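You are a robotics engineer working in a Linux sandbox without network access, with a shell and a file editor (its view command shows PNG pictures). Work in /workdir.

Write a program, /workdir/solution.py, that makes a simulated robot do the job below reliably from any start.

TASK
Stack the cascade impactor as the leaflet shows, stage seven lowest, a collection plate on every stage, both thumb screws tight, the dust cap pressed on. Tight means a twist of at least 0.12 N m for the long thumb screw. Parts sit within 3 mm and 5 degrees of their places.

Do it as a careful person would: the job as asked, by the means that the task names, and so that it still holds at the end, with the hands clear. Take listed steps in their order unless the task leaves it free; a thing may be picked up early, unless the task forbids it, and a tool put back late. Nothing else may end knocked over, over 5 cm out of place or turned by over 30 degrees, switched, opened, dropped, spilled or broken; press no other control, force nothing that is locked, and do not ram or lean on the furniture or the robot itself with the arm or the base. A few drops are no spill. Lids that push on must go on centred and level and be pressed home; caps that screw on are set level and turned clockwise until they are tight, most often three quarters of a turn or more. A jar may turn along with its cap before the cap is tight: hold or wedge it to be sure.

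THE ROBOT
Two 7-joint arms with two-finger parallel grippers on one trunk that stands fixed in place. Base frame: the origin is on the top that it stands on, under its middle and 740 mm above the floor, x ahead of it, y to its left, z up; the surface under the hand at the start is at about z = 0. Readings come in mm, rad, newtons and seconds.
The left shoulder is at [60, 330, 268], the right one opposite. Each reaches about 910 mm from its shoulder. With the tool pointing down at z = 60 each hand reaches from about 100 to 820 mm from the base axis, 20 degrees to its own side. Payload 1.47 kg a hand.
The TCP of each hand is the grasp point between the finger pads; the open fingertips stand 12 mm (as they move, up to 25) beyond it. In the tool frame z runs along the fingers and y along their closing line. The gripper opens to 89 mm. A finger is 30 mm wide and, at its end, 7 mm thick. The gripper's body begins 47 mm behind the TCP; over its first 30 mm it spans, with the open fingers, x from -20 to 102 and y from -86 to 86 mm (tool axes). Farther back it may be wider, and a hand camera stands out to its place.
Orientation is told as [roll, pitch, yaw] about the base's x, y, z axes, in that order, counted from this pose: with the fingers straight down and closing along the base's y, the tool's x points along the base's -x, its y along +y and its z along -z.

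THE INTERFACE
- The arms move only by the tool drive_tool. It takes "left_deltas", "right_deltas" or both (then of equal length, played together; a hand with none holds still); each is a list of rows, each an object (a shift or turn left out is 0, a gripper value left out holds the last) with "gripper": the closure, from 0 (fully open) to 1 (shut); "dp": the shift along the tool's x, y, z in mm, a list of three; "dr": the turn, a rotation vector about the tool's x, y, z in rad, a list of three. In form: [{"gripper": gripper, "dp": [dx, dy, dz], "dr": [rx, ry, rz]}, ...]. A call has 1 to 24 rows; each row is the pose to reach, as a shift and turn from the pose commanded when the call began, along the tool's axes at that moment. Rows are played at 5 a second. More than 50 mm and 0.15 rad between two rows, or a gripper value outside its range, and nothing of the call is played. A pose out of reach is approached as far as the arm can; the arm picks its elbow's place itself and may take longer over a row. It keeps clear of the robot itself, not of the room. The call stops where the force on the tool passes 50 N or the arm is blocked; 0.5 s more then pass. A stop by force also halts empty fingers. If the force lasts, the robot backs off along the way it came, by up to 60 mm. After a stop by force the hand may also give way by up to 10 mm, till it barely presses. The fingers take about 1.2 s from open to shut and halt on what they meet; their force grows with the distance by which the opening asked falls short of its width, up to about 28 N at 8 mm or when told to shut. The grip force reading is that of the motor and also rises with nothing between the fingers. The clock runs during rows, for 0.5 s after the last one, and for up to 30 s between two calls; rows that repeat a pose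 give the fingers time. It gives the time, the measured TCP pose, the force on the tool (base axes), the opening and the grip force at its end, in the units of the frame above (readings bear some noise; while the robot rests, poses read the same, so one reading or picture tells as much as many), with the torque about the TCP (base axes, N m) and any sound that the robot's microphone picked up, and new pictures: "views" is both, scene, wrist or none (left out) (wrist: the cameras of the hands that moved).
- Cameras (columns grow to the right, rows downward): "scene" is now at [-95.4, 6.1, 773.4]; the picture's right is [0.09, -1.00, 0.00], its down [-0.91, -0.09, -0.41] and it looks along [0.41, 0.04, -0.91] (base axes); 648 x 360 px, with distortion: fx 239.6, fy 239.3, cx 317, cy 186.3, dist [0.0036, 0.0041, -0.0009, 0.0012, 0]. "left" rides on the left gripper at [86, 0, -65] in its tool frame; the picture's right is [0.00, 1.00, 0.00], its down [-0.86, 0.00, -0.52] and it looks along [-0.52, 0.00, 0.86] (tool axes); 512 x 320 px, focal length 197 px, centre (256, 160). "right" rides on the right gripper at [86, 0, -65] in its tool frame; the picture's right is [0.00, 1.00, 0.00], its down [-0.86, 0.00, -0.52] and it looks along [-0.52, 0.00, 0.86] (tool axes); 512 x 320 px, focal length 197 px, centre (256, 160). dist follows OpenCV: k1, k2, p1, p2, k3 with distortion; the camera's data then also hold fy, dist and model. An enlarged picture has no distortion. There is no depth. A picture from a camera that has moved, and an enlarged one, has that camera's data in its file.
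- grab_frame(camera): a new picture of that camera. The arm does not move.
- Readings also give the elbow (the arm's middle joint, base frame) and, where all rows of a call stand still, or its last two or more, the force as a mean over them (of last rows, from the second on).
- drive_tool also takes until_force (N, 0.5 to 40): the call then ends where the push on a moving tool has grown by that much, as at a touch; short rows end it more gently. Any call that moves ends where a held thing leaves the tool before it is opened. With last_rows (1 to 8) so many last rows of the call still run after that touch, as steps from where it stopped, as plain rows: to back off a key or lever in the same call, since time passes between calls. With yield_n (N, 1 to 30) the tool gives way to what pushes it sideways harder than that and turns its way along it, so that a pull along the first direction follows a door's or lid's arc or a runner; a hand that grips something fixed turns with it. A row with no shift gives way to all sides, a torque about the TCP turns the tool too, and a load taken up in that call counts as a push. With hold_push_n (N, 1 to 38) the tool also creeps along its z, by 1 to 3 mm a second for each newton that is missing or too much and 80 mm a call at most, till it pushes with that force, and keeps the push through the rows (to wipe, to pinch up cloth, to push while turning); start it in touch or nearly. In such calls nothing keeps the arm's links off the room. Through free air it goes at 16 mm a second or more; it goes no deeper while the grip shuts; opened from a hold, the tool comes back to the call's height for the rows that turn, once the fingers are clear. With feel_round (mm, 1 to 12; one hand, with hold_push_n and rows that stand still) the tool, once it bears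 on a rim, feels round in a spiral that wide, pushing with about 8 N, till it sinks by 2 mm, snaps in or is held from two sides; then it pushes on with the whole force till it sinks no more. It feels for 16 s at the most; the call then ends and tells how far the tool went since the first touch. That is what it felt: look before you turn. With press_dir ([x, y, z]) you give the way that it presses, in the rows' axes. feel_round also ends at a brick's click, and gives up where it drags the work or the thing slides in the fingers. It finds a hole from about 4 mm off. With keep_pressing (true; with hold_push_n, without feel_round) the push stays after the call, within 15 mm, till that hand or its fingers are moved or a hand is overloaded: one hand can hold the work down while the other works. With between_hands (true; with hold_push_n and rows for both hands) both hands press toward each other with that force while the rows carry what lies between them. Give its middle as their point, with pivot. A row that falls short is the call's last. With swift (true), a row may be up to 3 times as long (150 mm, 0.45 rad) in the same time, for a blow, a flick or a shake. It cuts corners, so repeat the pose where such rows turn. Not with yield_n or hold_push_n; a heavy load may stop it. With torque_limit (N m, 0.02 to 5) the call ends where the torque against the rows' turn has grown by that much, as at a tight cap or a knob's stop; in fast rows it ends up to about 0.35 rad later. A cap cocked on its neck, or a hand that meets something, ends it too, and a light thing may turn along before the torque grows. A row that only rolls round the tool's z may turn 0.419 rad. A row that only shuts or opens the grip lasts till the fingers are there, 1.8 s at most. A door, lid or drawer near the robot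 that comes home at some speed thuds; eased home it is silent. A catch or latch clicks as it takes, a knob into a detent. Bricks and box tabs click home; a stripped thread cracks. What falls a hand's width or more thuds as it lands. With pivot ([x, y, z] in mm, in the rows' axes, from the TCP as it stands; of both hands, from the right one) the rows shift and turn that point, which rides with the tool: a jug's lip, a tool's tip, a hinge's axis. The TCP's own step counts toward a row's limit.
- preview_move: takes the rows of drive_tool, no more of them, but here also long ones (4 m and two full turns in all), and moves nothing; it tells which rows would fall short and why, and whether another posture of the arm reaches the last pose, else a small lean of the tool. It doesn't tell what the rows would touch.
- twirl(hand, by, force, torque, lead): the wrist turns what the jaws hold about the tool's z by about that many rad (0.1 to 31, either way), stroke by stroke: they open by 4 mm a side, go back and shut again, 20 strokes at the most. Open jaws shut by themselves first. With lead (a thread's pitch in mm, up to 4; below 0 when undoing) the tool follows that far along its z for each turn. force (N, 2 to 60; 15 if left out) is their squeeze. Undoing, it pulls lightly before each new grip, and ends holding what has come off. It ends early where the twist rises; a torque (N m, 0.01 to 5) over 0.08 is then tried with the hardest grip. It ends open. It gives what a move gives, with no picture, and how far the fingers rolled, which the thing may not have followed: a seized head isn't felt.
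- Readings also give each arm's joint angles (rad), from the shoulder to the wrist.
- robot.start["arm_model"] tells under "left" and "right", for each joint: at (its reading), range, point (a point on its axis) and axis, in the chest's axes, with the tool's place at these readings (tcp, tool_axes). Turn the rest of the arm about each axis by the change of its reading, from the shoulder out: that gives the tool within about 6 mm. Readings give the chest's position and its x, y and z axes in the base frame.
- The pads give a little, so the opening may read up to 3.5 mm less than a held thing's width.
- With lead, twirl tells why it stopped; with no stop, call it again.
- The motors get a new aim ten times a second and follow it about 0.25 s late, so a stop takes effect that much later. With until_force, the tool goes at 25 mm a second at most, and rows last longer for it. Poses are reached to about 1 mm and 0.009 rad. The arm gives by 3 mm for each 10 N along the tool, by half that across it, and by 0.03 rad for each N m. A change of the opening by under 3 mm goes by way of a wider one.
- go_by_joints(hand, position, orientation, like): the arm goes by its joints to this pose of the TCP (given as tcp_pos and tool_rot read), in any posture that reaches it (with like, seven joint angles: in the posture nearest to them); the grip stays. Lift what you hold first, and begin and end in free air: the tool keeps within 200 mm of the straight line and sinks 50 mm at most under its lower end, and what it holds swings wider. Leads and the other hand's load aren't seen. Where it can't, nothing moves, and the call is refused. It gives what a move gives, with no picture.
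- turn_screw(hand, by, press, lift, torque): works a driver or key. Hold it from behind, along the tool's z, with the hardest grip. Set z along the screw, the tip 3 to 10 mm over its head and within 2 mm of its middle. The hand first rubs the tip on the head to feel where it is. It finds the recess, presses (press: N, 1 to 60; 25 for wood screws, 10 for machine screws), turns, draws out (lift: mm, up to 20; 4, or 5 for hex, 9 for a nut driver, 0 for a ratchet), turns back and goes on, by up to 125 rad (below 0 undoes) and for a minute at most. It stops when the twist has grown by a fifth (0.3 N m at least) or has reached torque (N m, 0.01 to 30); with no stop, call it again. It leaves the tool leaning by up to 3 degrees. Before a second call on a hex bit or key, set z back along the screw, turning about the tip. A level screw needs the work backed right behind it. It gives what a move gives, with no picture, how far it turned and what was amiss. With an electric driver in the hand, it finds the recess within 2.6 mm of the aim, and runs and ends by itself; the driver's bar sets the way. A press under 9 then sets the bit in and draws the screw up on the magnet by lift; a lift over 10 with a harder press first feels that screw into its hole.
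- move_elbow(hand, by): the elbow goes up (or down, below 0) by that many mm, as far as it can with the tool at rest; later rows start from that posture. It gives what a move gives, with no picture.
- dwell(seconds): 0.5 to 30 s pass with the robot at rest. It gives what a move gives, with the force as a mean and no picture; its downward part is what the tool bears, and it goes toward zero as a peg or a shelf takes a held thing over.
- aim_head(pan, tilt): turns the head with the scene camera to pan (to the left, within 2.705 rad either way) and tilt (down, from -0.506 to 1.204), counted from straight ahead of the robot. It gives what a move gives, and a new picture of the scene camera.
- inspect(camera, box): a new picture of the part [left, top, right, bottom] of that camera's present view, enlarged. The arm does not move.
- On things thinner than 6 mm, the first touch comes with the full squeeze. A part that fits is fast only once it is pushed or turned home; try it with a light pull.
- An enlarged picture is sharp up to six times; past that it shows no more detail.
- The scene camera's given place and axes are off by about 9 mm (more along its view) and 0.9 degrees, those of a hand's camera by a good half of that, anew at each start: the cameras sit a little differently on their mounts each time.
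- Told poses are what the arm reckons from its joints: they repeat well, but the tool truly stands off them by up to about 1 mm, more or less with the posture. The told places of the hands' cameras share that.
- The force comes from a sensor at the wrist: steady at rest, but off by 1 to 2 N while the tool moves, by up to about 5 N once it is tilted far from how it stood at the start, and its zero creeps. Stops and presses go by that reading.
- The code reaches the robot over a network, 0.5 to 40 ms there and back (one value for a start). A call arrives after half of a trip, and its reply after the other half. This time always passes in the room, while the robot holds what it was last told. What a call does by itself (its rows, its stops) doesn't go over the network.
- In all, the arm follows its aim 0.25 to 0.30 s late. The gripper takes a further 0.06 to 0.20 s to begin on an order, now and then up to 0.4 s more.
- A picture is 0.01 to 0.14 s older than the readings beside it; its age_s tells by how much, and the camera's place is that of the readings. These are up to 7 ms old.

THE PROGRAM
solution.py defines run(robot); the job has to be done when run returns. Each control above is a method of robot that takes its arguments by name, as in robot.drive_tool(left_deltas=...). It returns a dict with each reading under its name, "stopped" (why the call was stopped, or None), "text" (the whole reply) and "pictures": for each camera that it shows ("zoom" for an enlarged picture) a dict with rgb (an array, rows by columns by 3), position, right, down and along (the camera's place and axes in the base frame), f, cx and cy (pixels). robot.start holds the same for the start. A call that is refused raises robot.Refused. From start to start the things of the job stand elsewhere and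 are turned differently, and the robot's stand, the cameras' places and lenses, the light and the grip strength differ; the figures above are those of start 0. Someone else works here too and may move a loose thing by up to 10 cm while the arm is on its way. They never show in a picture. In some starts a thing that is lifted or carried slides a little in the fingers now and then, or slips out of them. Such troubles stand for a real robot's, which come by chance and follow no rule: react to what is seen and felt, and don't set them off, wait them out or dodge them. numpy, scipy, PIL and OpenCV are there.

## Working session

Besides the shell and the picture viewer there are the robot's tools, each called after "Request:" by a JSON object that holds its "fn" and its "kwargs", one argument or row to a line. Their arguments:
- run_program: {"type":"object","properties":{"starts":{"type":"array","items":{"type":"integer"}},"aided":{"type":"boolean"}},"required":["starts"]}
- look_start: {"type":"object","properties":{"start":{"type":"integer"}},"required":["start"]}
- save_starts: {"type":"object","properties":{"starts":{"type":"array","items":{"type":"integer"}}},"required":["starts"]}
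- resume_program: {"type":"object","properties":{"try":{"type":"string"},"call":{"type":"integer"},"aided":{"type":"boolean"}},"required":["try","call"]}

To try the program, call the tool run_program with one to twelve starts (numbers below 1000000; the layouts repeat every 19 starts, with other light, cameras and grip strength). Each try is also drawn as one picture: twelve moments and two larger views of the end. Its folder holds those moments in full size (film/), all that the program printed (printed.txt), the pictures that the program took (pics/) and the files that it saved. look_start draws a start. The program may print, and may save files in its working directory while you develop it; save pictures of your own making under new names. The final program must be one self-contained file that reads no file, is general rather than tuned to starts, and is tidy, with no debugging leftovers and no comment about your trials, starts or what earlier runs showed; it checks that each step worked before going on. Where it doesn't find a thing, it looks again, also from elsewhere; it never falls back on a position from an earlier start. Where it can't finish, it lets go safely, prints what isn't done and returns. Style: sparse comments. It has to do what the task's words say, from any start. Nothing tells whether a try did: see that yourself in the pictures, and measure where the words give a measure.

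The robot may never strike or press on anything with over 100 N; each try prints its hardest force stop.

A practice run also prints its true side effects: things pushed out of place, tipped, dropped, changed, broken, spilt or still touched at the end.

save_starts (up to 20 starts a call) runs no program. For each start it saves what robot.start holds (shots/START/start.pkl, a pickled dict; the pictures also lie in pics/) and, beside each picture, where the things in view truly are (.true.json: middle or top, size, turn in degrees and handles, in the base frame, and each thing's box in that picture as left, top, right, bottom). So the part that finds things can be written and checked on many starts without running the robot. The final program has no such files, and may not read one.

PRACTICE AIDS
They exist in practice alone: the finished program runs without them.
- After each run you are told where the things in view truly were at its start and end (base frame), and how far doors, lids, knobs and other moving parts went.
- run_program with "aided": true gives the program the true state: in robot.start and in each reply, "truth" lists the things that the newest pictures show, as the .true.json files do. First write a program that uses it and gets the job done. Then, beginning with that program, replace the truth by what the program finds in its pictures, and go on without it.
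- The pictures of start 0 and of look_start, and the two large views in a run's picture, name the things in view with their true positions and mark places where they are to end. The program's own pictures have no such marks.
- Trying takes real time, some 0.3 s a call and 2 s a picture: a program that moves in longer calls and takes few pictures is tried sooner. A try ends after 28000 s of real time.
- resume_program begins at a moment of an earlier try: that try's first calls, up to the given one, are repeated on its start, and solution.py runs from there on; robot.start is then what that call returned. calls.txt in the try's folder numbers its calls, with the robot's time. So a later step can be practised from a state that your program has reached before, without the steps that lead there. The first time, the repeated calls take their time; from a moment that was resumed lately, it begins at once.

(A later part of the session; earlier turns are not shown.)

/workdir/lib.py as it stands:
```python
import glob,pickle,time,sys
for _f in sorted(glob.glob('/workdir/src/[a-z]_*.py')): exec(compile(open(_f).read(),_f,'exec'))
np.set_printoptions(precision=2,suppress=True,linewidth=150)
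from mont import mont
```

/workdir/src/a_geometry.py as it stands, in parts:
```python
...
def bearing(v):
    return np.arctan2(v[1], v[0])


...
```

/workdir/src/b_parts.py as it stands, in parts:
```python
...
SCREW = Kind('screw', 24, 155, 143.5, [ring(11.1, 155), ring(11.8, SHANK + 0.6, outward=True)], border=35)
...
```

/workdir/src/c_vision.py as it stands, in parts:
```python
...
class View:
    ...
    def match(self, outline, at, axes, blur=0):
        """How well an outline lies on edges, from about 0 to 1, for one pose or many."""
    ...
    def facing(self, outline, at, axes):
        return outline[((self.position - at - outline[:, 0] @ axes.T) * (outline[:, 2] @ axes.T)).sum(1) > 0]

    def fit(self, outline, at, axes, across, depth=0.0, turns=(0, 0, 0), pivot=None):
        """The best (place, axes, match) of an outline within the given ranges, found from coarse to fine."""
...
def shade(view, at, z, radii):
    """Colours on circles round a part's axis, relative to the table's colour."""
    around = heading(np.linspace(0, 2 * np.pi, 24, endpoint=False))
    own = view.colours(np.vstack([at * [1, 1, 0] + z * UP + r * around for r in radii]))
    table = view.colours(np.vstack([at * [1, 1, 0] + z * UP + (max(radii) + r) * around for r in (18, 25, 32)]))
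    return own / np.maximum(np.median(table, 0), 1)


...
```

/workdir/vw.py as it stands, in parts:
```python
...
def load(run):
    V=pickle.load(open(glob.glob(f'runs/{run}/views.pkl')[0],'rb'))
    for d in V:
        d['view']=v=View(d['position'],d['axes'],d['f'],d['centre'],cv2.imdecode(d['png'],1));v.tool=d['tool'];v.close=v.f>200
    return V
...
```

```bash
cd /workdir && tail -32 runs/021_start99/debug.txt | head -20 | cut -c1-420; echo -----; sed -n 1,45p runs/021_start103/debug.txt | cut -c1-330
```

```text
383 grip True 55.7 27.0 [-0.4 -0.2  0.4] [-0.3  -0.03  0.39]
387 load [ 0.25  0.   25.5 ] [ 0.35 -0.08 24.6 ] 0.46 [ 0.14 -0.08 24.72] -0.01 0.47
388 locate [257.59 165.08 142.  ] [-0.36  0.23  0.24] 0.0 0.41
392    * drive_tool left stopped in row 14 (left hand): the force on the tool changed by as much as was asked; the commanded pose now lies on the row's line, as far along as the tool got
392 placed red stage gap 0.66 [0.1 0.1 1.2] [ 0.14 -0.57  0.66] drift [-0.24  0.26]
395 locate [257.23 165.31 142.24] [-0.23 -0.43  0.1 ] 0.0 0.46
395 STATE
401 seen plate right [114.91 237.18   0.  ] ('plate', array([114.44, 237.08,  -0.65]), 0.76) cost 1.56 [ 1.24  0.59  0.19  2.4  -0.06 -0.58 -0.14]
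406 grip True 38.4 28.1 [-0.4 -0.4  0.4] [-0.12 -0.01 -0.41]
413 load [-12.42   0.    28.75] [-13.32   0.01  28.99] 0.49 [-13.22   0.02  28.99] 0.01 0.49
415    * drive_tool right right hand out of reach, approached as far as the arm can: row 4 (row 4: the arm would meet the other arm; short by 15.0 mm and 0.0 rad)
415 TROUBLE plate the way down with the plate was cut short
419 load [-13.32   0.01  28.99] [-13.32   0.01  28.95] 0.5 [-13.32  -0.    28.95] 0.0 0.5
421    * drive_tool right right hand out of reach, approached as far as the arm can: row 4 (row 4: the arm would meet the other arm; short by 14.0 mm and 0.0 rad)
421 TROUBLE plate the way down with the plate was cut short
426 load [-13.32   0.01  28.95] [-13.32  -0.    28.95] 0.49 [-13.31  -0.    28.97] 0.0 0.49
428    * drive_tool right right hand out of reach, approached as far as the arm can: row 4 (row 4: the arm would meet the other arm; short by 14.0 mm and 0.0 rad)
428 TROUBLE plate the way down with the plate was cut short
432 load [-13.32  -0.    28.95] [-13.32  -0.    28.95] 0.49 [-13.32  -0.    28.95] 0.0 0.49
434    * drive_tool right right hand out of reach, approached as far as the arm can: row 4 (row 4: the arm would meet the other arm; short by 13.0 mm and 0.0 rad)
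-----
40 calib left orange stage 6 [ 1.24 -0.14  2.68] [-9.93  1.41 -1.43] [221.69 675.86  22.  ] [-0.73  0.03 -0.4   1.17 -2.   -0.08 -0.25 -0.01 -0.14 -1.    0.8   0.09  1.64  0.11  0.08 -0.06  0.15  0.3 ]
59 calib right red stage 6 [  6.28   4.19 -12.17] [-4.88  2.11  0.11] [252.35 154.8   21.98] [ 1.77  1.38  0.07 -1.36 -0.97 -0.48 -0.49 -0.37  0.32  0.61  0.18 -0.17 -0.49 -0.51  0.18  0.33  0.62 -0.11]
59 STATE
64 seen filter right [183.69 176.66   0.  ] ('filter', array([177.81, 172.82,   1.12]), 0.72) cost 0.46 [ 1.16  0.48  0.17  2.03 -0.13  0.64 -1.45]
69 grip True 39.2 27.8 [ 0.1 -0.3  0. ] [ 0.27  0.25 -0.29]
72 BLOCKED go_by_joints refused: it found no way there; nothing moved right [179.6  350.71  63.2 ] [ 1.41  0.92 -0.04  0.82  0.03  1.41  0.6 ] 1.48 from [ 0.94  0.38  0.12  1.58  0.11  1.03 -1.26] other [ 0.96 -0.45  0.01  1.3   0.01  2.29 -0.02]
72 BLOCKED go_by_joints refused: it found no way there; nothing moved right [180.02 350.71  63.2 ] [ 1.38  0.92  0.03  0.82 -0.03  1.41 -0.95] 2.23 from [ 0.94  0.38  0.12  1.58  0.11  1.03 -1.26] other [ 0.96 -0.45  0.01  1.3   0.01  2.29 -0.02]
72 BLOCKED go_by_joints refused: it found no way there; nothing moved right [179.96 351.18  63.2 ] [ 1.41  0.92 -0.03  0.81  0.02  1.41 -2.8 ] 2.56 from [ 0.94  0.38  0.12  1.58  0.11  1.03 -1.26] other [ 0.96 -0.45  0.01  1.3   0.01  2.29 -0.02]
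76 load [ 0.3  0.  27.2] [-0.8   0.24 27.13] 0.39 [-1.72  0.33 28.06] -0.02 0.45
85    * drive_tool right stopped in row 10 (right hand): the force on the tool changed by as much as was asked; the commanded pose now lies on the row's line, as far along as the tool got
85 aside [160. 178.   0.] -0.03
90 seen filter right [160. 178.   0.] ('filter', array([161.13, 178.67,   0.79]), 0.71) cost 0.35 [ 1.34  0.46  0.03  2.05 -0.03  0.63  0.61]
95 grip True 39.2 27.8 [ 0.  -0.3  0.5] [-0.18 -0.15  0.11]
97 BLOCKED go_by_joints refused: it found no way there; nothing moved right [179.64 351.09  63.6 ] [ 1.44  0.92 -0.11  0.81  0.09  1.41  2.15] 2.92 from [ 1.29  0.26  0.09  1.98 -0.03  0.91  0.61] other [ 1.15 -0.45  0.02  1.3   0.01  2.29 -0.02]
97 BLOCKED go_by_joints refused: it found no way there; nothing moved right [179.64 350.75  63.6 ] [ 1.69  1.02 -0.75  0.79  0.63  1.5   0.4 ] 3.85 from [ 1.29  0.26  0.09  1.98 -0.03  0.91  0.61] other [ 1.15 -0.45  0.02  1.3   0.01  2.29 -0.02]
101 load [ 0.24  0.   27.6 ] [-0.22  0.52 27.65] 0.39 [-1.23  0.27 28.69] -0.02 0.42
102 locate [179.81 350.92  34.  ] [-2.44  2.5   0.23] 0.0 0.43
108    * drive_tool right stopped in row 12 (right hand): the force on the tool changed by as much as was asked; the commanded pose now lies on the row's line, as far along as the tool got
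108 placed filter gap 0.12 [ 0.  -0.5  0.8] [0.34 0.05 0.12] drift [0. 0.]
111 locate [177.37 353.42  36.23] [0.4  0.41 1.03] 0.0 0.42
111 STATE
119 seen black stage left [368.5  679.42   0.  ] ('black stage', array([363.01, 682.46,   0.2 ]), 0.48) cost 0.31 [-0.85  0.34  0.    2.26 -0.    0.54  0.2 ]
124 grip True 56.0 27.9 [0.  0.  0.1] [ 0.24  0.02 -0.21]
125 BLOCKED go_by_joints refused: it found no way there; nothing moved left [177.44 353.48  58.9 ] [ 1.08 -1.01 -0.6   2.84  2.62 -1.26 -1.45] 4.67 from [-0.83  0.1  -0.04  2.2   0.01  0.85  0.17] other [ 0.96 -0.45  0.01  1.3   0.01  2.29 -0.02]
125 BLOCKED go_by_joints refused: it found no way there; nothing moved left [177.33 353.34  58.9 ] [ 0.93 -0.92 -0.55  2.83  2.68 -1.2   1.8 ] 5.31 from [-0.83  0.1  -0.04  2.2   0.01  0.85  0.17] other [ 0.96 -0.45  0.01  1.3   0.01  2.29 -0.02]
125 BLOCKED go_by_joints refused: it found no way there; nothing moved left [177.31 353.48  58.9 ] [ 1.16 -1.06 -0.62  2.85  2.59 -1.3   0.2 ] 6.01 from [-0.83  0.1  -0.04  2.2   0.01  0.85  0.17] other [ 0.96 -0.45  0.01  1.3   0.01  2.29 -0.02]
129 load [-0.09  0.   24.9 ] [-0.28 -0.06 24.33] 0.43 [-0.42 -0.08 24.4 ] -0.0 0.43
134    * drive_tool left stopped in row 7 (left hand): the force on the tool changed by as much as was asked; the commanded pose now lies on the row's line, as far along as the tool got
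134 aside [196.  70.   0.] 0.57
142 seen black stage right [196.  70.   0.] ('black stage', array([196.49,  70.26,   0.31]), 0.49) cost 0.32 [ 1.35  0.24 -0.11  2.43  0.05  0.48  0.16]
147 grip True 56.0 27.6 [ 0.3 -0.2  0.4] [ 0.09  0.15 -0.01]
149 BLOCKED go_by_joints refused: it found no way there; nothing moved right [177.46 353.47  59.1 ] [ 1.04  1.13  1.05  0.75 -0.9   1.58  1.15] 4.34 from [ 0.61  0.12 -0.06  1.59 -0.1   1.51  0.63] other [ 0.95 -0.45  0.02  1.3   0.01  2.29 -0.02]
149 BLOCKED go_by_joints refused: it found no way there; nothing moved right [177.32 353.33  59.1 ] [ 1.2   0.98  0.48  0.79 -0.39  1.44 -2.65] 4.95 from [ 0.61  0.12 -0.06  1.59 -0.1   1.51  0.63] other [ 0.95 -0.45  0.02  1.3   0.01  2.29 -0.02]
149 BLOCKED go_by_joints refused: it found no way there; nothing moved right [177.3  353.49  59.1 ] [ 1.12  1.04  0.74  0.77 -0.62  1.49 -0.75] 5.3 from [ 0.61  0.12 -0.06  1.59 -0.1   1.51  0.63] other [ 0.95 -0.45  0.02  1.3   0.01  2.29 -0.02]
152 load [-0.1  0.  25.1] [-0.17  0.41 24.64] 0.47 [-0.15  0.41 24.64] 0.0 0.47
156    * drive_tool right stopped in row 9 (right hand): the force on the tool changed by as much as was asked; the commanded pose now lies on the row's line, as far along as the tool got
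156 aside [196.  70.   0.] 0.76
161 seen black stage right [196.  70.   0.] ('black stage', array([196.45,  69.94,   0.51]), 0.47) cost 0.32 [ 1.35  0.24 -0.11  2.43  0.05  0.48  0.16]
166 grip True 56.0 27.6 [ 0.4 -0.2  0.4] [-0.12  0.15 -0.21]
167 BLOCKED go_by_joints refused: it found no way there; nothing moved right [177.39 353.41  58.9 ] [ 1.71  1.06 -0.82  0.77  0.69  1.51  1.7 ] 5.51 from [ 1.23 -0.04  0.01  2.35  0.    0.83  0.19] other [ 0.95 -0.45  0.02  1.3   0.01  2.29 -0.02]
168 BLOCKED go_by_joints refused: it found no way there; nothing moved right [177.39 353.4   58.9 ] [ 1.17  1.    0.57  0.78 -0.48  1.46  2.35] 5.91 from [ 1.12  0.37 -0.01  1.7  -0.3   1.12  1.44] other [ 0.95 -0.45  0.02  1.3   0.01  2.29 -0.02]
168 BLOCKED no clear way for the right arm right [177.39 353.43  58.9 ] [-2.12 -1.44 -1.23  0.72 -1.74  1.89  0.95] 6.91 from [ 1.12  0.37 -0.01  1.7  -0.3   1.12  1.44] other [ 0.95 -0.45  0.02  1.3   0.01  2.29 -0.02]
169 BLOCKED no clear way for the right arm right [177.39 353.43  58.9 ] [-2.12 -1.44 -1.23  0.72 -1.74  1.89  0.95] 6.91 from [ 0.39 -0.45  0.    1.3   0.    2.29 -0.  ] other [ 0.95 -0.45  0.02  1.3   0.01  2.29 -0.02]
172 load [-0.02  0.   24.9 ] [ 0.26  0.39 24.27] 0.45 [ 0.19  0.38 24.32] -0.0 0.45
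176    * drive_tool right stopped in row 9 (right hand): the force on the tool changed by as much as was asked; the commanded pose now lies on the row's line, as far along as the tool got
```

```bash
cd /workdir && grep -n "TROUBLE" runs/021_start98/debug.txt | head -4; awk '/placed yoke/{f=1} f' runs/021_start98/debug.txt | head -64 | cut -c1-260 | sed 's/the force on the tool changed by as much as was asked.*/touch/'
```

```text
123:412 TROUBLE plate the plate has slipped out
179:587 TROUBLE screw the screw has slipped out
203:756 TROUBLE screw the screw could not be taken up
214:860 TROUBLE screw the screw could not be taken up
556 placed yoke gap -0.38 [ 0.3 -0.4  0.3] [ 0.17 -0.58 -0.38] drift [ 0.2  -1.99]
559 locate [164.69 130.05 192.  ] [-0.02 -0.32 -0.11] 0.0 0.65
559 STATE
564 seen screw left [ 169.57 -272.11    8.  ] ('screw', array([ 163.56, -268.11,    9.89]), 0.53) cost 0.90 [ 1.5   0.53 -0.14  1.47  0.08  1.14  1.34]
565    * preview_move left left hand would fall short: row 2, 3 (row 2: the arm would meet the other arm; short by 16.0 mm and 0.0 rad; no clear posture reaches the last pose from here; it does with the tool turned by [-0.262, 0.0, 0.0] rad about the base axes
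571 seen screw right [ 162.52 -268.06    8.  ] ('screw', array([ 163.65, -267.79,    8.76]), 0.52) cost 1.23 [ 0.52 -1.56  0.01  3.07  0.01  1.64  0.  ]
572    * preview_move right right hand would fall short: row 2, 3 (row 2: the arm would meet the robot's body; short by 9.0 mm and 0.0 rad; no clear posture reaches the last pose from here; it does with the tool turned by [-0.244, 0.07, 0.0] rad about the base
576 seen screw right [ 163.26 -267.99    8.  ] None cost 1.66 [ 1.49 -1.84 -0.55  3.   -0.57  1.96  1.41]
581 seen screw left [ 224.85 -297.15    8.  ] ('screw', array([ 224.05, -297.2 ,    9.34]), 0.58) cost 0.46 [ 1.29  0.67  0.03  1.24 -0.02  1.23  0.8 ]
587 grip True 24.0 26.6 [ 0.8 -0.7 -0.1] [0.35 0.26 0.28]
587 TROUBLE screw the screw has slipped out
593 review [164.49 132.04   0.  ] [167.84 128.81   0.  ] 1.04 1.06 0.21
604 seen screw right [ 162.58 -268.56    8.  ] None cost 1.68 [ 1.49 -1.84 -0.54  3.   -0.57  1.96  1.41]
610 seen screw left [ 221.49 -300.91    8.  ] ('screw', array([ 221.5 , -300.67,    9.46]), 0.54) cost 0.50 [ 1.31  0.69  0.01  1.22 -0.01  1.24  0.8 ]
616 grip True 24.0 27.2 [ 0.7 -0.4  0. ] [ 0.44  0.2  -0.02]
620 load [ -0.62   0.   168.4 ] [  0.15   0.15 167.65] 0.51 [  1.53   0.17 167.65] 0.01 0.51
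621 tip [  0.78  -4.47 167.65] 0.46
622 yoke [-2.23  2.15  0.  ] 0.0 0.01 0.24
624 tip [  0.9   -4.65 167.58] 0.35
624 hole [195.12 181.15 203.  ] 0.35
632 yoke [-2.32  2.01  0.  ] -0.03 0.01 0.19
636    * drive_tool left stopped in row 9 (left hand): touch
636 post 71.56 [ 1.9  1.1 -1. ]
662 run down to 65.65
664 STATE
668 seen screw right [ 162.14 -268.5     8.  ] None cost 1.70 [ 1.49 -1.84 -0.54  3.   -0.57  1.96  1.41]
679 seen screw right [ 160.59 -267.81    8.  ] None cost 1.73 [ 1.54 -1.87 -0.55  3.   -0.58  1.99  1.46]
690 seen screw right [ 160.57 -267.97    8.  ] None cost 1.75 [ 1.43 -1.81 -0.52  3.01 -0.54  1.92  1.37]
701 seen screw right [ 160.8  -267.76    8.  ] None cost 1.74 [ 1.43 -1.81 -0.52  3.01 -0.54  1.92  1.37]
712 seen screw right [ 160.68 -267.7     8.  ] None cost 1.73 [ 1.54 -1.87 -0.55  3.   -0.58  1.99  1.46]
723 seen screw right [ 160.68 -267.8     8.  ] None cost 1.73 [ 1.54 -1.87 -0.55  3.   -0.58  1.99  1.46]
734 seen screw right [ 159.48 -266.95    8.  ] None cost 1.74 [ 1.54 -1.86 -0.54  3.   -0.57  1.98  1.46]
745 seen screw right [ 160.62 -267.8     8.  ] None cost 1.73 [ 1.54 -1.87 -0.55  3.   -0.58  1.99  1.46]
756 seen screw right [ 159.77 -267.31    8.  ] None cost 1.74 [ 1.54 -1.87 -0.55  3.   -0.57  1.98  1.46]
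756 TROUBLE screw the screw could not be taken up
761 review [167.84 128.81   0.  ] [164.01 131.06   0.  ] 1.06 1.03 0.32
772 seen screw right [ 161.13 -269.23    8.  ] None cost 1.74 [ 1.49 -1.85 -0.54  3.   -0.56  1.96  1.41]
783 seen screw right [ 161.07 -268.95    8.  ] None cost 1.74 [ 1.49 -1.85 -0.54  3.   -0.56  1.96  1.41]
794 seen screw right [ 161.09 -268.43    8.  ] None cost 1.74 [ 1.43 -1.81 -0.52  3.01 -0.54  1.93  1.36]
805 seen screw right [ 160.79 -269.28    8.  ] None cost 1.75 [ 1.49 -1.85 -0.54  3.01 -0.56  1.96  1.41]
816 seen screw right [ 160.99 -268.8     8.  ] None cost 1.74 [ 1.49 -1.85 -0.54  3.01 -0.56  1.96  1.41]
827 seen screw right [ 161.46 -268.94    8.  ] None cost 1.72 [ 1.49 -1.85 -0.54  3.   -0.56  1.96  1.41]
838 seen screw right [ 161.14 -268.56    8.  ] None cost 1.73 [ 1.49 -1.84 -0.54  3.   -0.56  1.96  1.41]
849 seen screw right [ 161.21 -268.74    8.  ] None cost 1.73 [ 1.49 -1.84 -0.54  3.   -0.56  1.96  1.41]
860 seen screw right [ 161.27 -269.16    8.  ] None cost 1.73 [ 1.49 -1.85 -0.54  3.   -0.56  1.96  1.41]
860 TROUBLE screw the screw could not be taken up
863 review [164.01 131.06   0.  ] [182.42 120.15   0.  ] 1.03 1.02 0.21
874 seen screw right [ 161.15 -268.9     8.  ] None cost 1.73 [ 1.49 -1.85 -0.54  3.   -0.56  1.96  1.41]
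885 seen screw right [ 161.35 -268.58    8.  ] None cost 1.72 [ 1.49 -1.84 -0.54  3.   -0.56  1.96  1.41]
896 seen screw right [ 161.25 -268.47    8.  ] None cost 1.72 [ 1.49 -1.84 -0.54  3.   -0.56  1.96  1.41]
907 seen screw right [ 161.4  -269.14    8.  ] None cost 1.73 [ 1.49 -1.85 -0.54  3.   -0.56  1.96  1.41]
918 seen screw right [ 161.22 -268.82    8.  ] None cost 1.73 [ 1.49 -1.85 -0.54  3.   -0.56  1.96  1.41]
929 seen screw right [ 161.06 -269.19    8.  ] None cost 1.74 [ 1.49 -1.85 -0.54  3.   -0.56  1.96  1.41]
940 seen screw right [ 160.95 -268.5     8.  ] None cost 1.75 [ 1.43 -1.82 -0.52  3.01 -0.54  1.93  1.36]
951 seen screw right [ 161.16 -269.15    8.  ] None cost 1.74 [ 1.49 -1.85 -0.54  3.   -0.56  1.96  1.41]
962 seen screw right [ 161.8  -268.08    8.  ] None cost 1.70 [ 1.49 -1.84 -0.54  3.   -0.56  1.96  1.41]
962 TROUBLE screw the screw could not be taken up
965 review [182.42 120.15   0.  ] [164.59 130.28   0.  ] 1.02 1.02 0.41
976 seen screw right [ 160.81 -268.9     8.  ] None cost 1.74 [ 1.49 -1.85 -0.54  3.01 -0.56  1.96  1.41]
987 seen screw right [ 160.83 -268.56    8.  ] None cost 1.75 [ 1.43 -1.82 -0.52  3.01 -0.54  1.93  1.36]
998 seen screw right [ 161.17 -268.85    8.  ] None cost 1.73 [ 1.49 -1.85 -0.54  3.   -0.56  1.96  1.41]
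1009 seen screw right [ 161.47 -268.67    8.  ] None cost 1.72 [ 1.49 -1.84 -0.54  3.   -0.56  1.96  1.41]
1020 seen screw right [ 161.36 -268.86    8.  ] None cost 1.73 [ 1.49 -1.85 -0.54  3.   -0.56  1.96  1.41]
1031 seen screw right [ 161.08 -268.93    8.  ] None cost 1.74 [ 1.49 -1.85 -0.54  3.   -0.56  1.96  1.41]
```

```bash
cd /workdir && awk '/placed yoke/{f=1} f' runs/021_start104/debug.txt | head -40 | cut -c1-230 | sed 's/the force on the tool changed by as much as was asked.*/touch/'; grep "placed.*stage\|placed cone" runs/021_start104/debug.txt
```

```text
595 placed yoke gap -1.02 [0.  0.  0.4] [ 0.43  0.66 -1.02] drift [-3.39  1.53]
598 locate [219.21 129.75 192.  ] [ 0.44  0.07 -0.3 ] 0.0 0.61
598 STATE
600 BLOCKED go_by_joints refused: it found no way there; nothing moved left [ 137.48 -220.75  176.42] [ 1.53  0.28 -0.11  1.61  0.03  1.26  0.1 ] 0.67 from [ 2.4  -0.45  0.    1.3  -0.    2.29  0.01] other [ 1.72 -0.45  0.04  1.3 
604 seen screw right [ 137.48 -220.75    8.  ] ('screw', array([ 138.2 , -221.82,    8.19]), 0.58) cost 0.88 [ 0.93 -1.46  0.02  3.05  0.02  1.55  0.15]
610 grip True 23.6 28.0 [0.1 0.3 0. ] [ 0.56  0.19 -0.42]
613 load [ -0.19   0.   168.  ] [ -1.1    0.37 167.96] 0.51 [ -0.13   0.35 167.74] 0.01 0.51
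614 tip [ -0.71  -1.24 167.96] 0.54
615 yoke [0.69 0.08 0.  ] -0.0 -0.0 0.48
617 tip [ -0.66  -1.24 167.95] 0.43
617 hole [224.45 189.85 203.  ] 0.32
627 yoke [ 0.76 -0.29  0.  ] 0.0 0.02 0.31
631    * drive_tool right stopped in row 10 (right hand): touch
631 post 71.04 [ 0.2 -1.3  1. ]
657 run down to 65.65
659 STATE
663 seen screw right [  71.03 -228.26    8.  ] None cost 1.16 [ 1.53 -1.34 -0.02  2.99 -0.03  1.69 -0.05]
675 seen screw right [  71.18 -230.37    8.  ] None cost 1.25 [ 1.53 -1.36 -0.02  3.   -0.03  1.7  -0.05]
686 seen screw right [  71.19 -230.17    8.  ] None cost 1.24 [ 1.53 -1.36 -0.02  3.   -0.03  1.7  -0.05]
697 seen screw right [  71.15 -230.12    8.  ] None cost 1.24 [ 1.53 -1.36 -0.02  3.   -0.03  1.7  -0.05]
708 seen screw right [  71.11 -230.49    8.  ] None cost 1.26 [ 1.53 -1.36 -0.02  3.   -0.03  1.7  -0.05]
719 seen screw right [  71.57 -230.16    8.  ] None cost 1.24 [ 1.47 -1.36  0.02  3.   -0.    1.7  -0.1 ]
730 seen screw right [  70.67 -230.49    8.  ] None cost 1.26 [ 1.53 -1.36 -0.02  3.   -0.03  1.7  -0.05]
741 seen screw right [  71.85 -229.59    8.  ] None cost 1.21 [ 1.47 -1.35  0.01  3.   -0.01  1.7  -0.1 ]
752 seen screw right [  71.74 -230.29    8.  ] None cost 1.25 [ 1.47 -1.36  0.01  3.   -0.    1.7  -0.1 ]
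752 TROUBLE screw the screw could not be taken up
755 review [222.6  128.22   0.  ] [222.48 129.6    0.  ] 1.5 1.5 0.33
766 seen screw right [  71.19 -230.06    8.  ] None cost 1.24 [ 1.53 -1.36 -0.02  3.   -0.03  1.7  -0.05]
777 seen screw right [  71.33 -229.96    8.  ] None cost 1.23 [ 1.53 -1.35 -0.02  3.   -0.03  1.7  -0.05]
788 seen screw right [  71.62 -230.09    8.  ] None cost 1.24 [ 1.47 -1.36  0.02  3.   -0.    1.7  -0.1 ]
799 seen screw right [  71.56 -230.38    8.  ] None cost 1.25 [ 1.47 -1.36  0.02  3.   -0.    1.7  -0.1 ]
810 seen screw right [  71.3  -230.05    8.  ] None cost 1.24 [ 1.53 -1.36 -0.02  3.   -0.03  1.7  -0.05]
821 seen screw right [  71.4  -230.22    8.  ] None cost 1.24 [ 1.47 -1.36  0.02  3.   -0.    1.7  -0.1 ]
832 seen screw right [  72.09 -229.94    8.  ] None cost 1.23 [ 1.47 -1.35  0.01  3.   -0.01  1.7  -0.1 ]
843 seen screw right [  71.91 -230.1     8.  ] None cost 1.24 [ 1.47 -1.36  0.01  3.   -0.01  1.7  -0.1 ]
854 seen screw right [  71.53 -230.35    8.  ] None cost 1.25 [ 1.47 -1.36  0.02  3.   -0.    1.7  -0.1 ]
854 TROUBLE screw the screw could not be taken up
857 review [222.6  128.22   0.  ] [220.67 129.53   0.  ] 1.5 1.52 0.33
868 seen screw right [  72.05 -229.79    8.  ] None cost 1.22 [ 1.47 -1.35  0.01  3.   -0.01  1.7  -0.1 ]
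879 seen screw right [  71.1  -230.04    8.  ] None cost 1.24 [ 1.53 -1.36 -0.02  3.   -0.03  1.7  -0.05]
93 placed black stage gap 0.48 [ 0.3 -0.1  0.3] [0.14 0.01 0.48] drift [0. 0.]
156 placed purple stage gap 0.38 [0.4 0.6 0.3] [ 0.11 -0.28  0.38] drift [0.05 0.39]
209 placed blue stage gap 0.36 [-0.3  0.2  0.9] [ 0.32 -0.14  0.36] drift [0.31 0.19]
253 placed green stage gap 0.58 [-0.4  0.6  0.4] [ 0.14 -0.54  0.58] drift [0.3 0.8]
299 placed yellow stage gap 0.76 [-0.5  0.2  0.5] [ 0.14 -0.21  0.76] drift [0.04 0.3 ]
346 placed orange stage gap 0.36 [0.  0.3 1. ] [ 0.27 -0.68  0.36] drift [0.27 0.8 ]
410 placed red stage gap 0.35 [-0.5  0.8  0.9] [ 0.19 -0.35  0.35] drift [0.23 0.86]
483 placed cone gap 0.63 [-0.5  0.6  0.8] [-0.1  -0.68  0.63] drift [0.08 1.36]
```

```bash
cd /workdir && cat vw.py mont.py; awk '/placed cone/{f=1} f' runs/021_start104/debug.txt | head -24 | cut -c1-230 | sed 's/the force on the tool changed by as much as was asked.*/touch/'; python3 vw.py 021_start104 662-675
```

```text
from lib import *
def load(run):
    V=pickle.load(open(glob.glob(f'runs/{run}/views.pkl')[0],'rb'))
    for d in V:
        d['view']=v=View(d['position'],d['axes'],d['f'],d['centre'],cv2.imdecode(d['png'],1));v.tool=d['tool'];v.close=v.f>200
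    return V
def show(V,cols=4,scale=.7,out='tmp/m.png'):
    ims=[]
    for d in V:
        im=d['view'].rgb[...,::-1].astype(np.uint8).copy();cv2.putText(im,f"{d['n']} {d['tag']}",(3,18),0,.6,(0,255,255),1);ims.append(im)
    mont(out,ims,cols,scale)
if __name__=='__main__':
    V=load(sys.argv[1]);a=sys.argv[2:]
    show([d for d in V if d['tag'] in a or str(d['n']) in a or any('-' in x and int(x.split('-')[0])<=d['n']<=int(x.split('-')[1]) for x in a)])
import sys,cv2,numpy as np
def mont(out,files,cols=2,scale=1.0,label=True):
    ims=[cv2.imread(f) if isinstance(f,str) else f for f in files]
    ims=[cv2.resize(i,None,fx=scale,fy=scale,interpolation=cv2.INTER_CUBIC if scale>1 else cv2.INTER_AREA) for i in ims]
    h=max(i.shape[0] for i in ims); w=max(i.shape[1] for i in ims)
    rows=(len(ims)+cols-1)//cols
    M=np.zeros((rows*h,cols*w,3),np.uint8)
    for k,i in enumerate(ims):
        if label and isinstance(files[k],str): cv2.putText(i,files[k].split('/')[-1][:-4],(3,14),0,.45,(0,255,255),1)
        M[k//cols*h:k//cols*h+i.shape[0],k%cols*w:k%cols*w+i.shape[1]]=i
    cv2.imwrite(out,M)
if __name__=='__main__':
    mont(sys.argv[1],sys.argv[4:],int(sys.argv[2]),float(sys.argv[3]))
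483 placed cone gap 0.63 [-0.5  0.6  0.8] [-0.1  -0.68  0.63] drift [0.08 1.36]
486 locate [223.3  130.07 159.93] [-0.37 -0.48  0.47] 0.0 0.6
486 STATE
490 seen yoke right [313.43 129.76   0.  ] ('yoke', array([313.04, 129.67,   0.07]), 0.57) cost 1.91 [ 1.18  0.72 -0.05  1.57 -0.14  1.22 -0.37]
495    * drive_tool right stopped in row 10 (right hand): touch
495 grip False 0 0.0 [0.7 1.7 0.9] [ 0.37  0.48 11.82]
502 seen yoke left [313.04 129.62  -0.  ] ('yoke', array([313.47, 130.35,  -0.2 ]), 0.62) cost 2.10 [ 0.56  0.15  0.25  2.51 -0.42  0.84 -0.41]
507    * drive_tool left stopped in row 3 (left hand): touch
507 grip False 0 0.1 [ 2.5 -0.1  1.2] [ 0.33 -0.61 43.02]
513 seen yoke right [313.46 130.2   -0.  ] ('yoke', array([313.55, 129.66,   0.  ]), 0.62) cost 2.38 [ 0.26  0.53  0.69  2.39 -0.12 -0.05 -0.63]
519 grip True 32.0 27.8 [-0.1 -0.2 -0.2] [-0.16 -0.51 -0.38]
531 BLOCKED go_by_joints refused: it found no way there; nothing moved right [213.29 -74.    29.89] [ 0.82 -0.18 -0.04  2.49  0.36  1.22 -2.55] 0.81 from [ 1.2  -0.05 -0.29  2.34 -0.21  1.32  2.85] other [ 0.59 -0.45  0.01  1.3   
539 TROUBLE yoke no free spot for the yoke
546 BLOCKED go_by_joints refused: it found no way there; nothing moved right [152.58 -64.65  29.89] [ 1.64 -0.69 -0.78  2.83  0.04  0.87 -1.65] 0.8 from [ 1.11 -0.13  0.08  2.43 -0.3   1.26  2.64] other [ 0.59 -0.45  0.01  1.3   0
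546 BLOCKED go_by_joints refused: it found no way there; nothing moved right [296.58 -64.65  29.89] [ 0.24 -0.1   0.34  2.42  0.53  1.12 -2.35] 0.83 from [ 1.11 -0.13  0.08  2.43 -0.3   1.26  2.64] other [ 0.59 -0.45  0.01  1.3   
551 load [-9.69  0.   28.77] [-11.57   0.33  29.49] 0.57 [-11.17   0.34  28.79] -0.02 0.61
562    * drive_tool right stopped in row 9 (right hand): touch
562 aside [364. -86.   0.] -0.62
569 review [223.22 128.7    0.  ] [222.61 129.36   0.  ] 1.49 1.5 0.39
574 seen yoke right [364. -86.   0.] ('yoke', array([364.09, -85.5 ,   0.08]), 0.72) cost 0.31 [ 0.74  0.15 -0.06  2.54  0.02  0.45 -0.12]
580 grip True 32.0 28.0 [0.2 0.2 0.5] [ 0.44  0.12 -0.35]
586 load [-0.39  0.   26.7 ] [-0.07  0.29 26.32] 0.53 [-0.13  0.25 26.47] -0.0 0.54
587 locate [222.93 129.59 160.  ] [-3.72  0.16  1.5 ] 0.0 0.64
588 locate [223.22 128.7    0.  ] [-0.62 -0.48  0.49] 0.0 0.44
```

View /workdir/tmp/m.png

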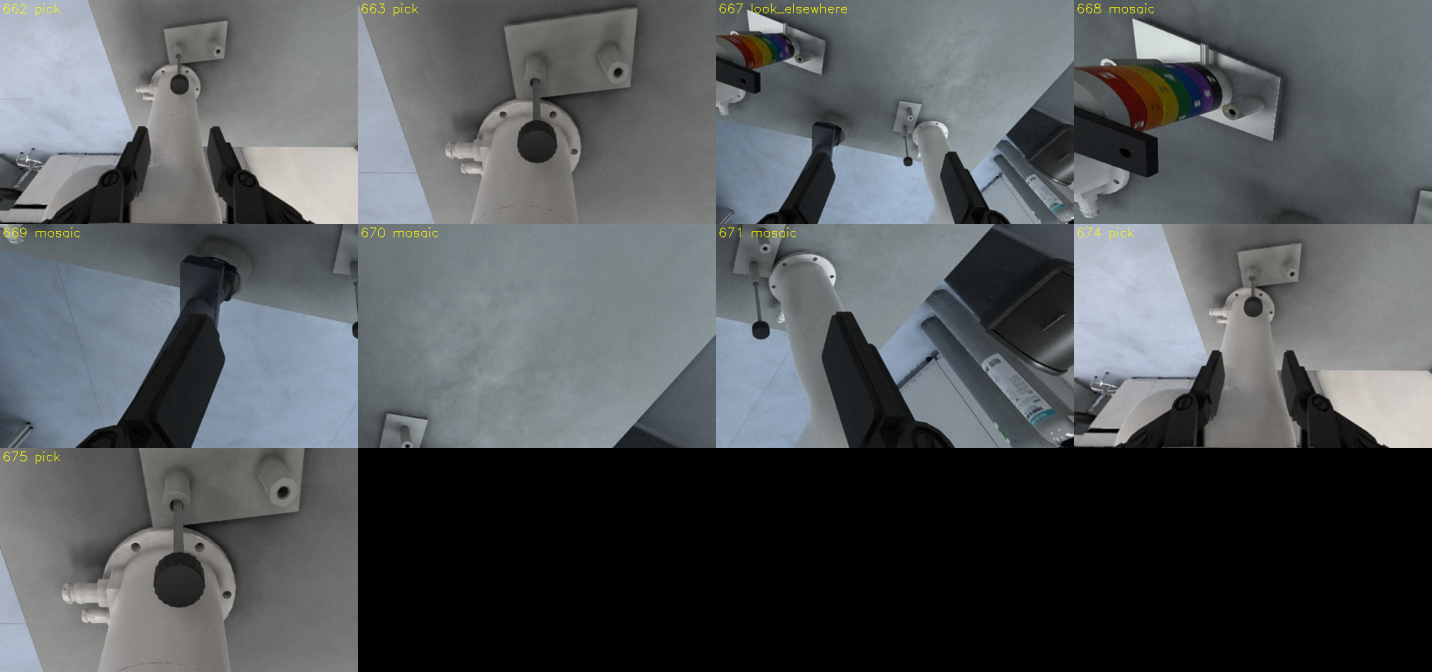

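```bash
cd /workdir && cat > t25.py <<'EOF'
from vw import *
import re
for run in sys.argv[1:]:
    V={d['n']:d for d in load(run)}
    for l in open(f'runs/{run}/debug.txt'):
        m=re.match(r'(\d+) seen screw \w+ \[(.*?)\] (\S+)',l)
        if m and int(m[1])<720:
            v=V[int(m[1])]['view'];at=np.array(m[2].split(),float)
            a,ax,s=v.fit(SCREW.outline,at,np.eye(3),22,4)
            face=shade(v,a,a[2]+155,(2,5,8)).mean(1)
            o=v.facing(SCREW.outline,a,ax);sides=bearing(o[:,0].T)%(2*np.pi)//(np.pi/3)
            print(run,m[1],m[3][:5],a,round(s,2),'face %.2f %.3f'%(face.mean(),face.std()/face.mean()),np.array([v.match(o[sides==k],a,ax) for k in range(6)]))
EOF
python3 t25.py 021_start104 021_start98 021_start100 021_start96 021_start97 021_start102 021_start105 021_start106
```

```text
021_start104 604 ('scr [ 138.25 -221.8     8.29] 0.58 face 0.56 0.052 [0.7  0.66 0.39 0.67 0.64 0.37]
021_start104 663 None [  71.19 -229.74    8.06] 0.6 face 0.33 0.094 [0.47 0.68 0.45 0.71 0.82 0.62]
021_start104 675 None [  71.43 -229.7     8.04] 0.57 face 0.36 0.084 [0.45 0.67 0.45 0.61 0.82 0.55]
021_start104 686 None [  71.47 -229.48    8.46] 0.57 face 0.35 0.094 [0.46 0.62 0.44 0.63 0.79 0.59]
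021_start104 697 None [  71.18 -229.83    8.22] 0.57 face 0.35 0.092 [0.47 0.63 0.43 0.64 0.81 0.54]
021_start104 708 None [  71.11 -229.59    8.44] 0.58 face 0.36 0.088 [0.5  0.65 0.43 0.65 0.79 0.58]
021_start104 719 None [  71.29 -229.75    8.62] 0.56 face 0.35 0.078 [0.45 0.66 0.42 0.64 0.76 0.56]
021_start98 564 ('scr [ 163.55 -268.14    9.93] 0.53 face 0.44 0.065 [0.65 0.34 0.73 0.58 0.31 0.58]
021_start98 571 ('scr [ 163.72 -267.77    8.85] 0.52 face 0.55 0.049 [0.62 0.4  0.56 0.72 0.57 0.38]
021_start98 576 None [ 163.94 -267.54    9.03] 0.45 face 0.51 0.093 [0.45 0.37 0.64 0.59 0.37 0.39]
021_start98 581 ('scr [ 224.01 -297.17    9.27] 0.57 face 0.47 0.059 [0.51 0.49 0.58 0.52 0.51 0.73]
021_start98 604 None [ 163.98 -267.45    9.38] 0.45 face 0.52 0.088 [0.43 0.4  0.67 0.56 0.3  0.43]
021_start98 610 ('scr [ 221.55 -300.7     9.51] 0.54 face 0.48 0.061 [0.47 0.5  0.5  0.46 0.48 0.72]
021_start98 668 None [ 161.13 -266.43    8.57] 0.44 face 0.51 0.086 [0.5  0.33 0.7  0.54 0.17 0.48]
021_start98 679 None [ 161.1  -266.43    8.22] 0.44 face 0.52 0.082 [0.51 0.36 0.65 0.56 0.16 0.48]
021_start98 690 None [ 161.31 -266.44    8.92] 0.43 face 0.50 0.087 [0.44 0.37 0.64 0.56 0.18 0.48]
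021_start98 701 None [ 161.36 -266.65    8.81] 0.44 face 0.51 0.079 [0.39 0.32 0.68 0.62 0.22 0.5 ]
021_start98 712 None [ 161.07 -266.44    8.55] 0.46 face 0.53 0.082 [0.54 0.36 0.67 0.58 0.19 0.47]
021_start100 507 ('scr [ 141.6  -430.37    8.75] 0.61 face 0.40 0.054 [0.39 0.75 0.75 0.51 0.55 0.75]
021_start100 569 ('scr [  75.89 -444.92    7.66] 0.51 face 0.31 0.030 [0.57 0.77 0.54 0.43 0.59 0.37]
021_start100 575 ('scr [  75.73 -445.37    8.83] 0.54 face 0.30 0.027 [0.63 0.7  0.59 0.44 0.61 0.41]
021_start100 581 ('scr [  75.69 -444.72   11.5 ] 0.45 face 0.45 0.064 [0.66 0.37 0.45 0.39 0.33 0.6 ]
021_start96 557 ('scr [-53.54 -94.73   8.71] 0.5 face 0.61 0.033 [0.49 0.49 0.32 0.56 0.7  0.34]
021_start96 622 ('scr [-117.56  -72.39    8.58] 0.62 face 0.46 0.041 [0.55 0.73 0.6  0.52 0.78 0.5 ]
021_start97 570 ('scr [ 97.53 145.56   7.71] 0.54 face 0.45 0.056 [0.51 0.52 0.7  0.32 0.41 0.7 ]
021_start102 477 ('scr [133.46  54.54   8.51] 0.61 face 0.44 0.035 [0.6  0.79 0.64 0.53 0.68 0.52]
021_start102 554 ('scr [175.53   1.67   8.43] 0.59 face 0.44 0.026 [0.55 0.8  0.67 0.38 0.68 0.56]
021_start105 512 ('scr [ 40.24 -92.88   9.37] 0.48 face 0.62 0.038 [0.4  0.39 0.66 0.36 0.63 0.41]
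021_start105 528 ('scr [  92.3  -134.66    8.  ] 0.51 face 0.48 0.037 [0.49 0.47 0.34 0.28 0.68 0.62]
021_start105 596 ('scr [ 42.4  -89.07   8.55] 0.47 face 0.60 0.031 [0.2  0.56 0.68 0.33 0.6  0.46]
021_start106 470 ('scr [ 91.52 -51.07   8.23] 0.53 face 0.65 0.038 [0.31 0.44 0.54 0.52 0.5  0.73]
021_start106 531 ('scr [ 110.05 -115.32    8.02] 0.58 face 0.44 0.045 [0.42 0.64 0.49 0.46 0.7  0.65]
```

```bash
cd /workdir && cat > lg.sh <<'EOF'
#!/bin/bash
# lg.sh run from to [width]
awk -v a=$2 -v b=$3 '$1+0>=a && $1+0<=b' runs/$1/debug.txt | sed 's/the force on the tool changed by as much as was asked.*/touch/; s/array(//g; s/  */ /g' | grep -v "STATE" | cut -c1-${4:-210}
EOF
chmod +x lg.sh; grep -n "TROUBLE" runs/021_start96/debug.txt | cut -c1-60; ./lg.sh 021_start96 440 505 | uniq -w 60 -c | cut -c1-260
```

```text
148:467 TROUBLE cone the right arm was stopped: stopped (rig
150:468 TROUBLE cone the right arm was stopped: stopped (rig
362:673 TROUBLE tightening the knob is not where it should b
      1 443 seen plate left [ 100. -182. 0.] ('plate', [ 100.19, -181.66, 0. ]), 0.6) cost 0.49 [ 1.52 0.45 -0.03 2.07 0.02 0.62 0.69]
      1 448 grip True 39.2 27.4 [ 0.4 0.5 -0.2] [-0.09 -0.04 0.21]
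      1 452 load [-0.01 0. 27.7 ] [-0.11 0.19 27.27] 0.43 [ 0.26 0.22 26.95] 0.01 0.45
      1 453 locate [197.51 151.16 160. ] [-0.08 -0.12 -0.24] 0.0 0.52
      1 461 * drive_tool left stopped in row 11 (left hand): touch
      1 461 placed plate gap 0.36 [0.1 0.3 0.2] [ 0.16 -0.09 0.36] drift [ 0.08 -0.37]
      1 464 locate [197.42 151.04 161.76] [ 0.71 -0.75 1.25] 0.0 0.53
      1 467 * go_by_joints right the right wrist leant on something, up to 73 N | stops so far: 1 | stopped (right hand): the arm was blocked (hand on something outside); the commanded pose is now the measured one
      1 467 TROUBLE cone the right arm was stopped: stopped (right hand): the arm was blocked (hand on something outside); the commanded pose is now the measured one
      1 468 * go_by_joints right the right wrist leant on something, up to 42 N | hardest press of base, trunk or arm so far: 31 N | stops so far: 2 | stopped (right hand): the arm was blocked (hand on something outsid
      1 468 TROUBLE cone the right arm was stopped: stopped (right hand): the arm was blocked (hand on something outside); the commanded pose is now the measured one
      1 469 * go_by_joints right the right wrist leant on something, up to 13 N | hardest press of base, trunk or arm so far: 31 N | stops so far: 2
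      1 470 * go_by_joints right hardest press of base, trunk or arm so far: 31 N | stops so far: 2
      1 471 * go_by_joints left hardest press of base, trunk or arm so far: 31 N | stops so far: 2
      1 472 * drive_tool left hardest press of base, trunk or arm so far: 31 N | stops so far: 2
      1 473 review [197.35 151.41 0. ] [200.73 147.41 0. ] -0.78 -0.78 0.26
      1 474 on top None
      1 475 * go_by_joints right hardest press of base, trunk or arm so far: 31 N | stops so far: 2
      1 476 * go_by_joints left hardest press of base, trunk or arm so far: 31 N | stops so far: 2
      1 477 * drive_tool left hardest press of base, trunk or arm so far: 31 N | stops so far: 2
      1 479 seen cone left [330.35 -31.75 0. ] ('cone', [329.07, -30.04, 0.79]), 0.53) cost 0.32 [ 0.83 0.31 0.1 2.32 -0.06 0.52 0.19]
      1 481 * drive_tool left hardest press of base, trunk or arm so far: 31 N | stops so far: 2
      1 482 * drive_tool left hardest press of base, trunk or arm so far: 31 N | stops so far: 2
      1 483 * drive_tool left hardest press of base, trunk or arm so far: 31 N | stops so far: 2
      1 484 * drive_tool left hardest press of base, trunk or arm so far: 31 N | stops so far: 2
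      1 484 grip True 55.1 27.5 [ 0.5 0.4 -0.3] [-0.11 -0.01 -0.11]
      1 485 * drive_tool left hardest press of base, trunk or arm so far: 31 N | stops so far: 2
      1 486 * go_by_joints right hardest press of base, trunk or arm so far: 31 N | stops so far: 2
      1 487 * go_by_joints left hardest press of base, trunk or arm so far: 31 N | stops so far: 2
      1 488 load [ 0.07 0. 25. ] [ 0.38 0.22 24.48] 0.28 [ 0.39 0.22 24.54] 0.0 0.28
      1 489 locate [200.89 147.16 160. ] [-3.47 3.78 -0.13] 0.0 0.43
      1 490 * drive_tool left hardest press of base, trunk or arm so far: 31 N | stops so far: 2
      1 491 * drive_tool left hardest press of base, trunk or arm so far: 31 N | stops so far: 2
      1 492 * drive_tool left hardest press of base, trunk or arm so far: 31 N | stops so far: 2
      1 493 * drive_tool left hardest press of base, trunk or arm so far: 31 N | stops so far: 2
      1 494 * drive_tool left hardest press of base, trunk or arm so far: 31 N | stops so far: 2
      1 495 * drive_tool left hardest press of base, trunk or arm so far: 31 N | stops so far: 2 | stopped in row 14 (left hand): touch
      1 495 placed cone gap 0.95 [0.3 1.1 0.2] [ 0.66 -1.1 0.95] drift [-3.31 3.53]
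      1 496 * drive_tool left hardest press of base, trunk or arm so far: 31 N | stops so far: 2
      1 497 * drive_tool left hardest press of base, trunk or arm so far: 31 N | stops so far: 2
      1 498 locate [197.42 150.94 159.87] [ 0.67 -0.83 0.96] 0.0 0.54
      1 499 * go_by_joints left hardest press of base, trunk or arm so far: 31 N | stops so far: 2
      1 500 * go_by_joints right hardest press of base, trunk or arm so far: 31 N | stops so far: 2
      1 501 * go_by_joints right hardest press of base, trunk or arm so far: 31 N | stops so far: 2
      1 503 seen yoke right [283.79 54.24 0. ] ('yoke', [284.7 , 53.42, 0.45]), 0.66) cost 1.53 [ 1.3 0.23 -0.25 2.54 -0.08 0.13 0.35]
      1 505 * drive_tool right hardest press of base, trunk or arm so far: 31 N | stops so far: 2
```

```bash
cd /workdir && ./lg.sh 021_start100 560 640 260| head -36; ./lg.sh 021_start96 675 760 | uniq -w 50 | head -30
```

```text
560 run down to 65.65
569 seen screw right [ 74.89 -448.58 8. ] ('screw', [ 75.92, -445.1 , 8. ]), 0.51) cost 1.26 [-1.72 -1.59 0.2 3.06 0.2 1.67 -0.14]
570 * preview_move right right hand would fall short: row 2, 3 (row 2: the arm would meet the robot's body; short by 8.0 mm and 0.0 rad; no clear posture reaches the last pose from here; it does with the tool turned by [0.192, 0.192, 0.0] rad about the base ax
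575 seen screw right [ 75.92 -445.1 8. ] ('screw', [ 75.74, -445.38, 8.84]), 0.54) cost 1.74 [-0.48 -1.86 -0.53 3.01 -0.56 1.97 1.01]
576 * preview_move right right hand would fall short: row 2, 3 (row 2: the arm would meet the robot's body; short by 23.0 mm and 0.0 rad; no clear posture reaches the last pose from here; it does with the tool turned by [0.192, 0.192, 0.0] rad about the base a
581 seen screw right [ 75.75 -444.95 8. ] ('screw', [ 75.73, -444.82, 11.18]), 0.45) cost 1.96 [-1.15 -1.05 0.3 2.93 -0.09 1.61 2.37]
587 grip True 24.0 27.6 [-1.3 1.9 1. ] [ 0.16 -0.32 0.2 ]
591 load [-78.3 0. 153.01] [-77.72 0.25 152.23] 0.41 [-86.88 0.31 144.69] -0.08 0.5
592 tip [-76.04 -1.24 153.15] 0.45
593 yoke [0. 0.87 0.01] -0.01 -0.03 0.55
595 tip [-72.82 -0.89 154.84] 0.29
595 hole [ 194.95 -113.44 203. ] 0.3
601 * drive_tool right stopped in row 8 (right hand): touch
603 load [-72.8 -0.89 154.8 ] [-73.76 -0.83 155.4 ] 0.38 [-86.65 -0.72 144.52] -0.12 0.49
604 tip [-69.27 -0.1 157.65] 0.28
605 yoke [-0.15 0.96 0.01] -0.01 -0.03 0.56
607 tip [-65.61 -0.39 159.25] 0.24
607 hole [ 195.05 -113.87 203. ] 0.41
619 * drive_tool right stopped in row 9 (right hand): touch
621 load [-65.59 -0.39 159.2 ] [-66.29 -0.37 159.39] 0.36 [-86.11 -0.25 145.23] -0.17 0.48
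622 tip [-79.47 -1.03 153.72] 0.29
623 yoke [-0.05 1.09 0. ] 0.0 -0.03 0.58
625 tip [-77.12 -1.22 154.24] 0.34
625 hole [ 194.19 -118. 203. ] 0.28
637 * drive_tool right stopped in row 9 (right hand): touch
639 load [-77.11 -1.22 154.23] [-76.15 -1.21 153.98] 0.37 [-86.96 -1.1 144.24] -0.1 0.47
640 tip [-67.83 -0.87 158.35] 0.29
675 * go_by_joints left hardest press of base, trunk or arm so far: 31 N | stops so far: 2
676 * drive_tool left hardest press of base, trunk or arm so far: 31 N | stops so far: 2
677 review [199.42 149.84 0. ] [198.41 156.22 0. ] -0.78 -0.83 0.31
678 * go_by_joints left hardest press of base, trunk or arm so far: 31 N | stops so far: 2
679 * drive_tool left hardest press of base, trunk or arm so far: 31 N | stops so far: 2
680 knob [157.88 200.47 68.33] ([157.3 , 200.12, 68.33]), 0.44894692301750183)
681 * drive_tool left hardest press of base, trunk or arm so far: 31 N | stops so far: 2
682 * drive_tool left hardest press of base, trunk or arm so far: 31 N | stops so far: 2
683 * twirl left hardest press of base, trunk or arm so far: 31 N | stops so far: 2 | fingers rolled: 10.996 | strokes: 5
684 * drive_tool left hardest press of base, trunk or arm so far: 31 N | stops so far: 2
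685 * twirl left hardest press of base, trunk or arm so far: 31 N | stops so far: 2 | fingers rolled: 10.996 | strokes: 5
686 * drive_tool left hardest press of base, trunk or arm so far: 31 N | stops so far: 2
687 * twirl left hardest press of base, trunk or arm so far: 31 N | stops so far: 2 | fingers rolled: 7.121 | strokes: 5 | stopped: the twist at the wrist rose to the torque asked for
688 * drive_tool left hardest press of base, trunk or arm so far: 31 N | stops so far: 2
689 * drive_tool left hardest press of base, trunk or arm so far: 31 N | stops so far: 2
690 locate [196.44 157. 222. ] [ 3.22 -1.16 0. ] 0.0 0.59
691 home [-3.41 0.09 0. ] proud 3.98
692 * go_by_joints left hardest press of base, trunk or arm so far: 31 N | stops so far: 2
693 knob [238.93 111.98 65.65] ([238.54, 111.06, 65.65]), 0.5417953729629517)
694 * drive_tool left hardest press of base, trunk or arm so far: 31 N | stops so far: 2
695 * drive_tool left hardest press of base, trunk or arm so far: 31 N | stops so far: 2
696 * twirl left hardest press of base, trunk or arm so far: 31 N | stops so far: 2 | fingers rolled: 4.643 | strokes: 4 | stopped: the twist at the wrist rose to the torque asked for
697 * drive_tool left hardest press of base, trunk or arm so far: 31 N | stops so far: 2
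698 * drive_tool left hardest press of base, trunk or arm so far: 31 N | stops so far: 2
699 locate [196.44 157. 222. ] [ 2.73 -1.15 0. ] 0.0 0.31
700 home [-2.56 0.39 0. ] proud 1.12
701 * go_by_joints left hardest press of base, trunk or arm so far: 31 N | stops so far: 2
702 * drive_tool left hardest press of base, trunk or arm so far: 31 N | stops so far: 2
704 seen cap left [ 243.97 -149.89 0. ] ('cap', [ 244.94, -148.82, 0.91]), 0.63) cost 0.31 [ 1.19 0.45 0.02 2.07 -0.01 0.62 -0.1 ]
706 * drive_tool left hardest press of base, trunk or arm so far: 31 N | stops so far: 2
```

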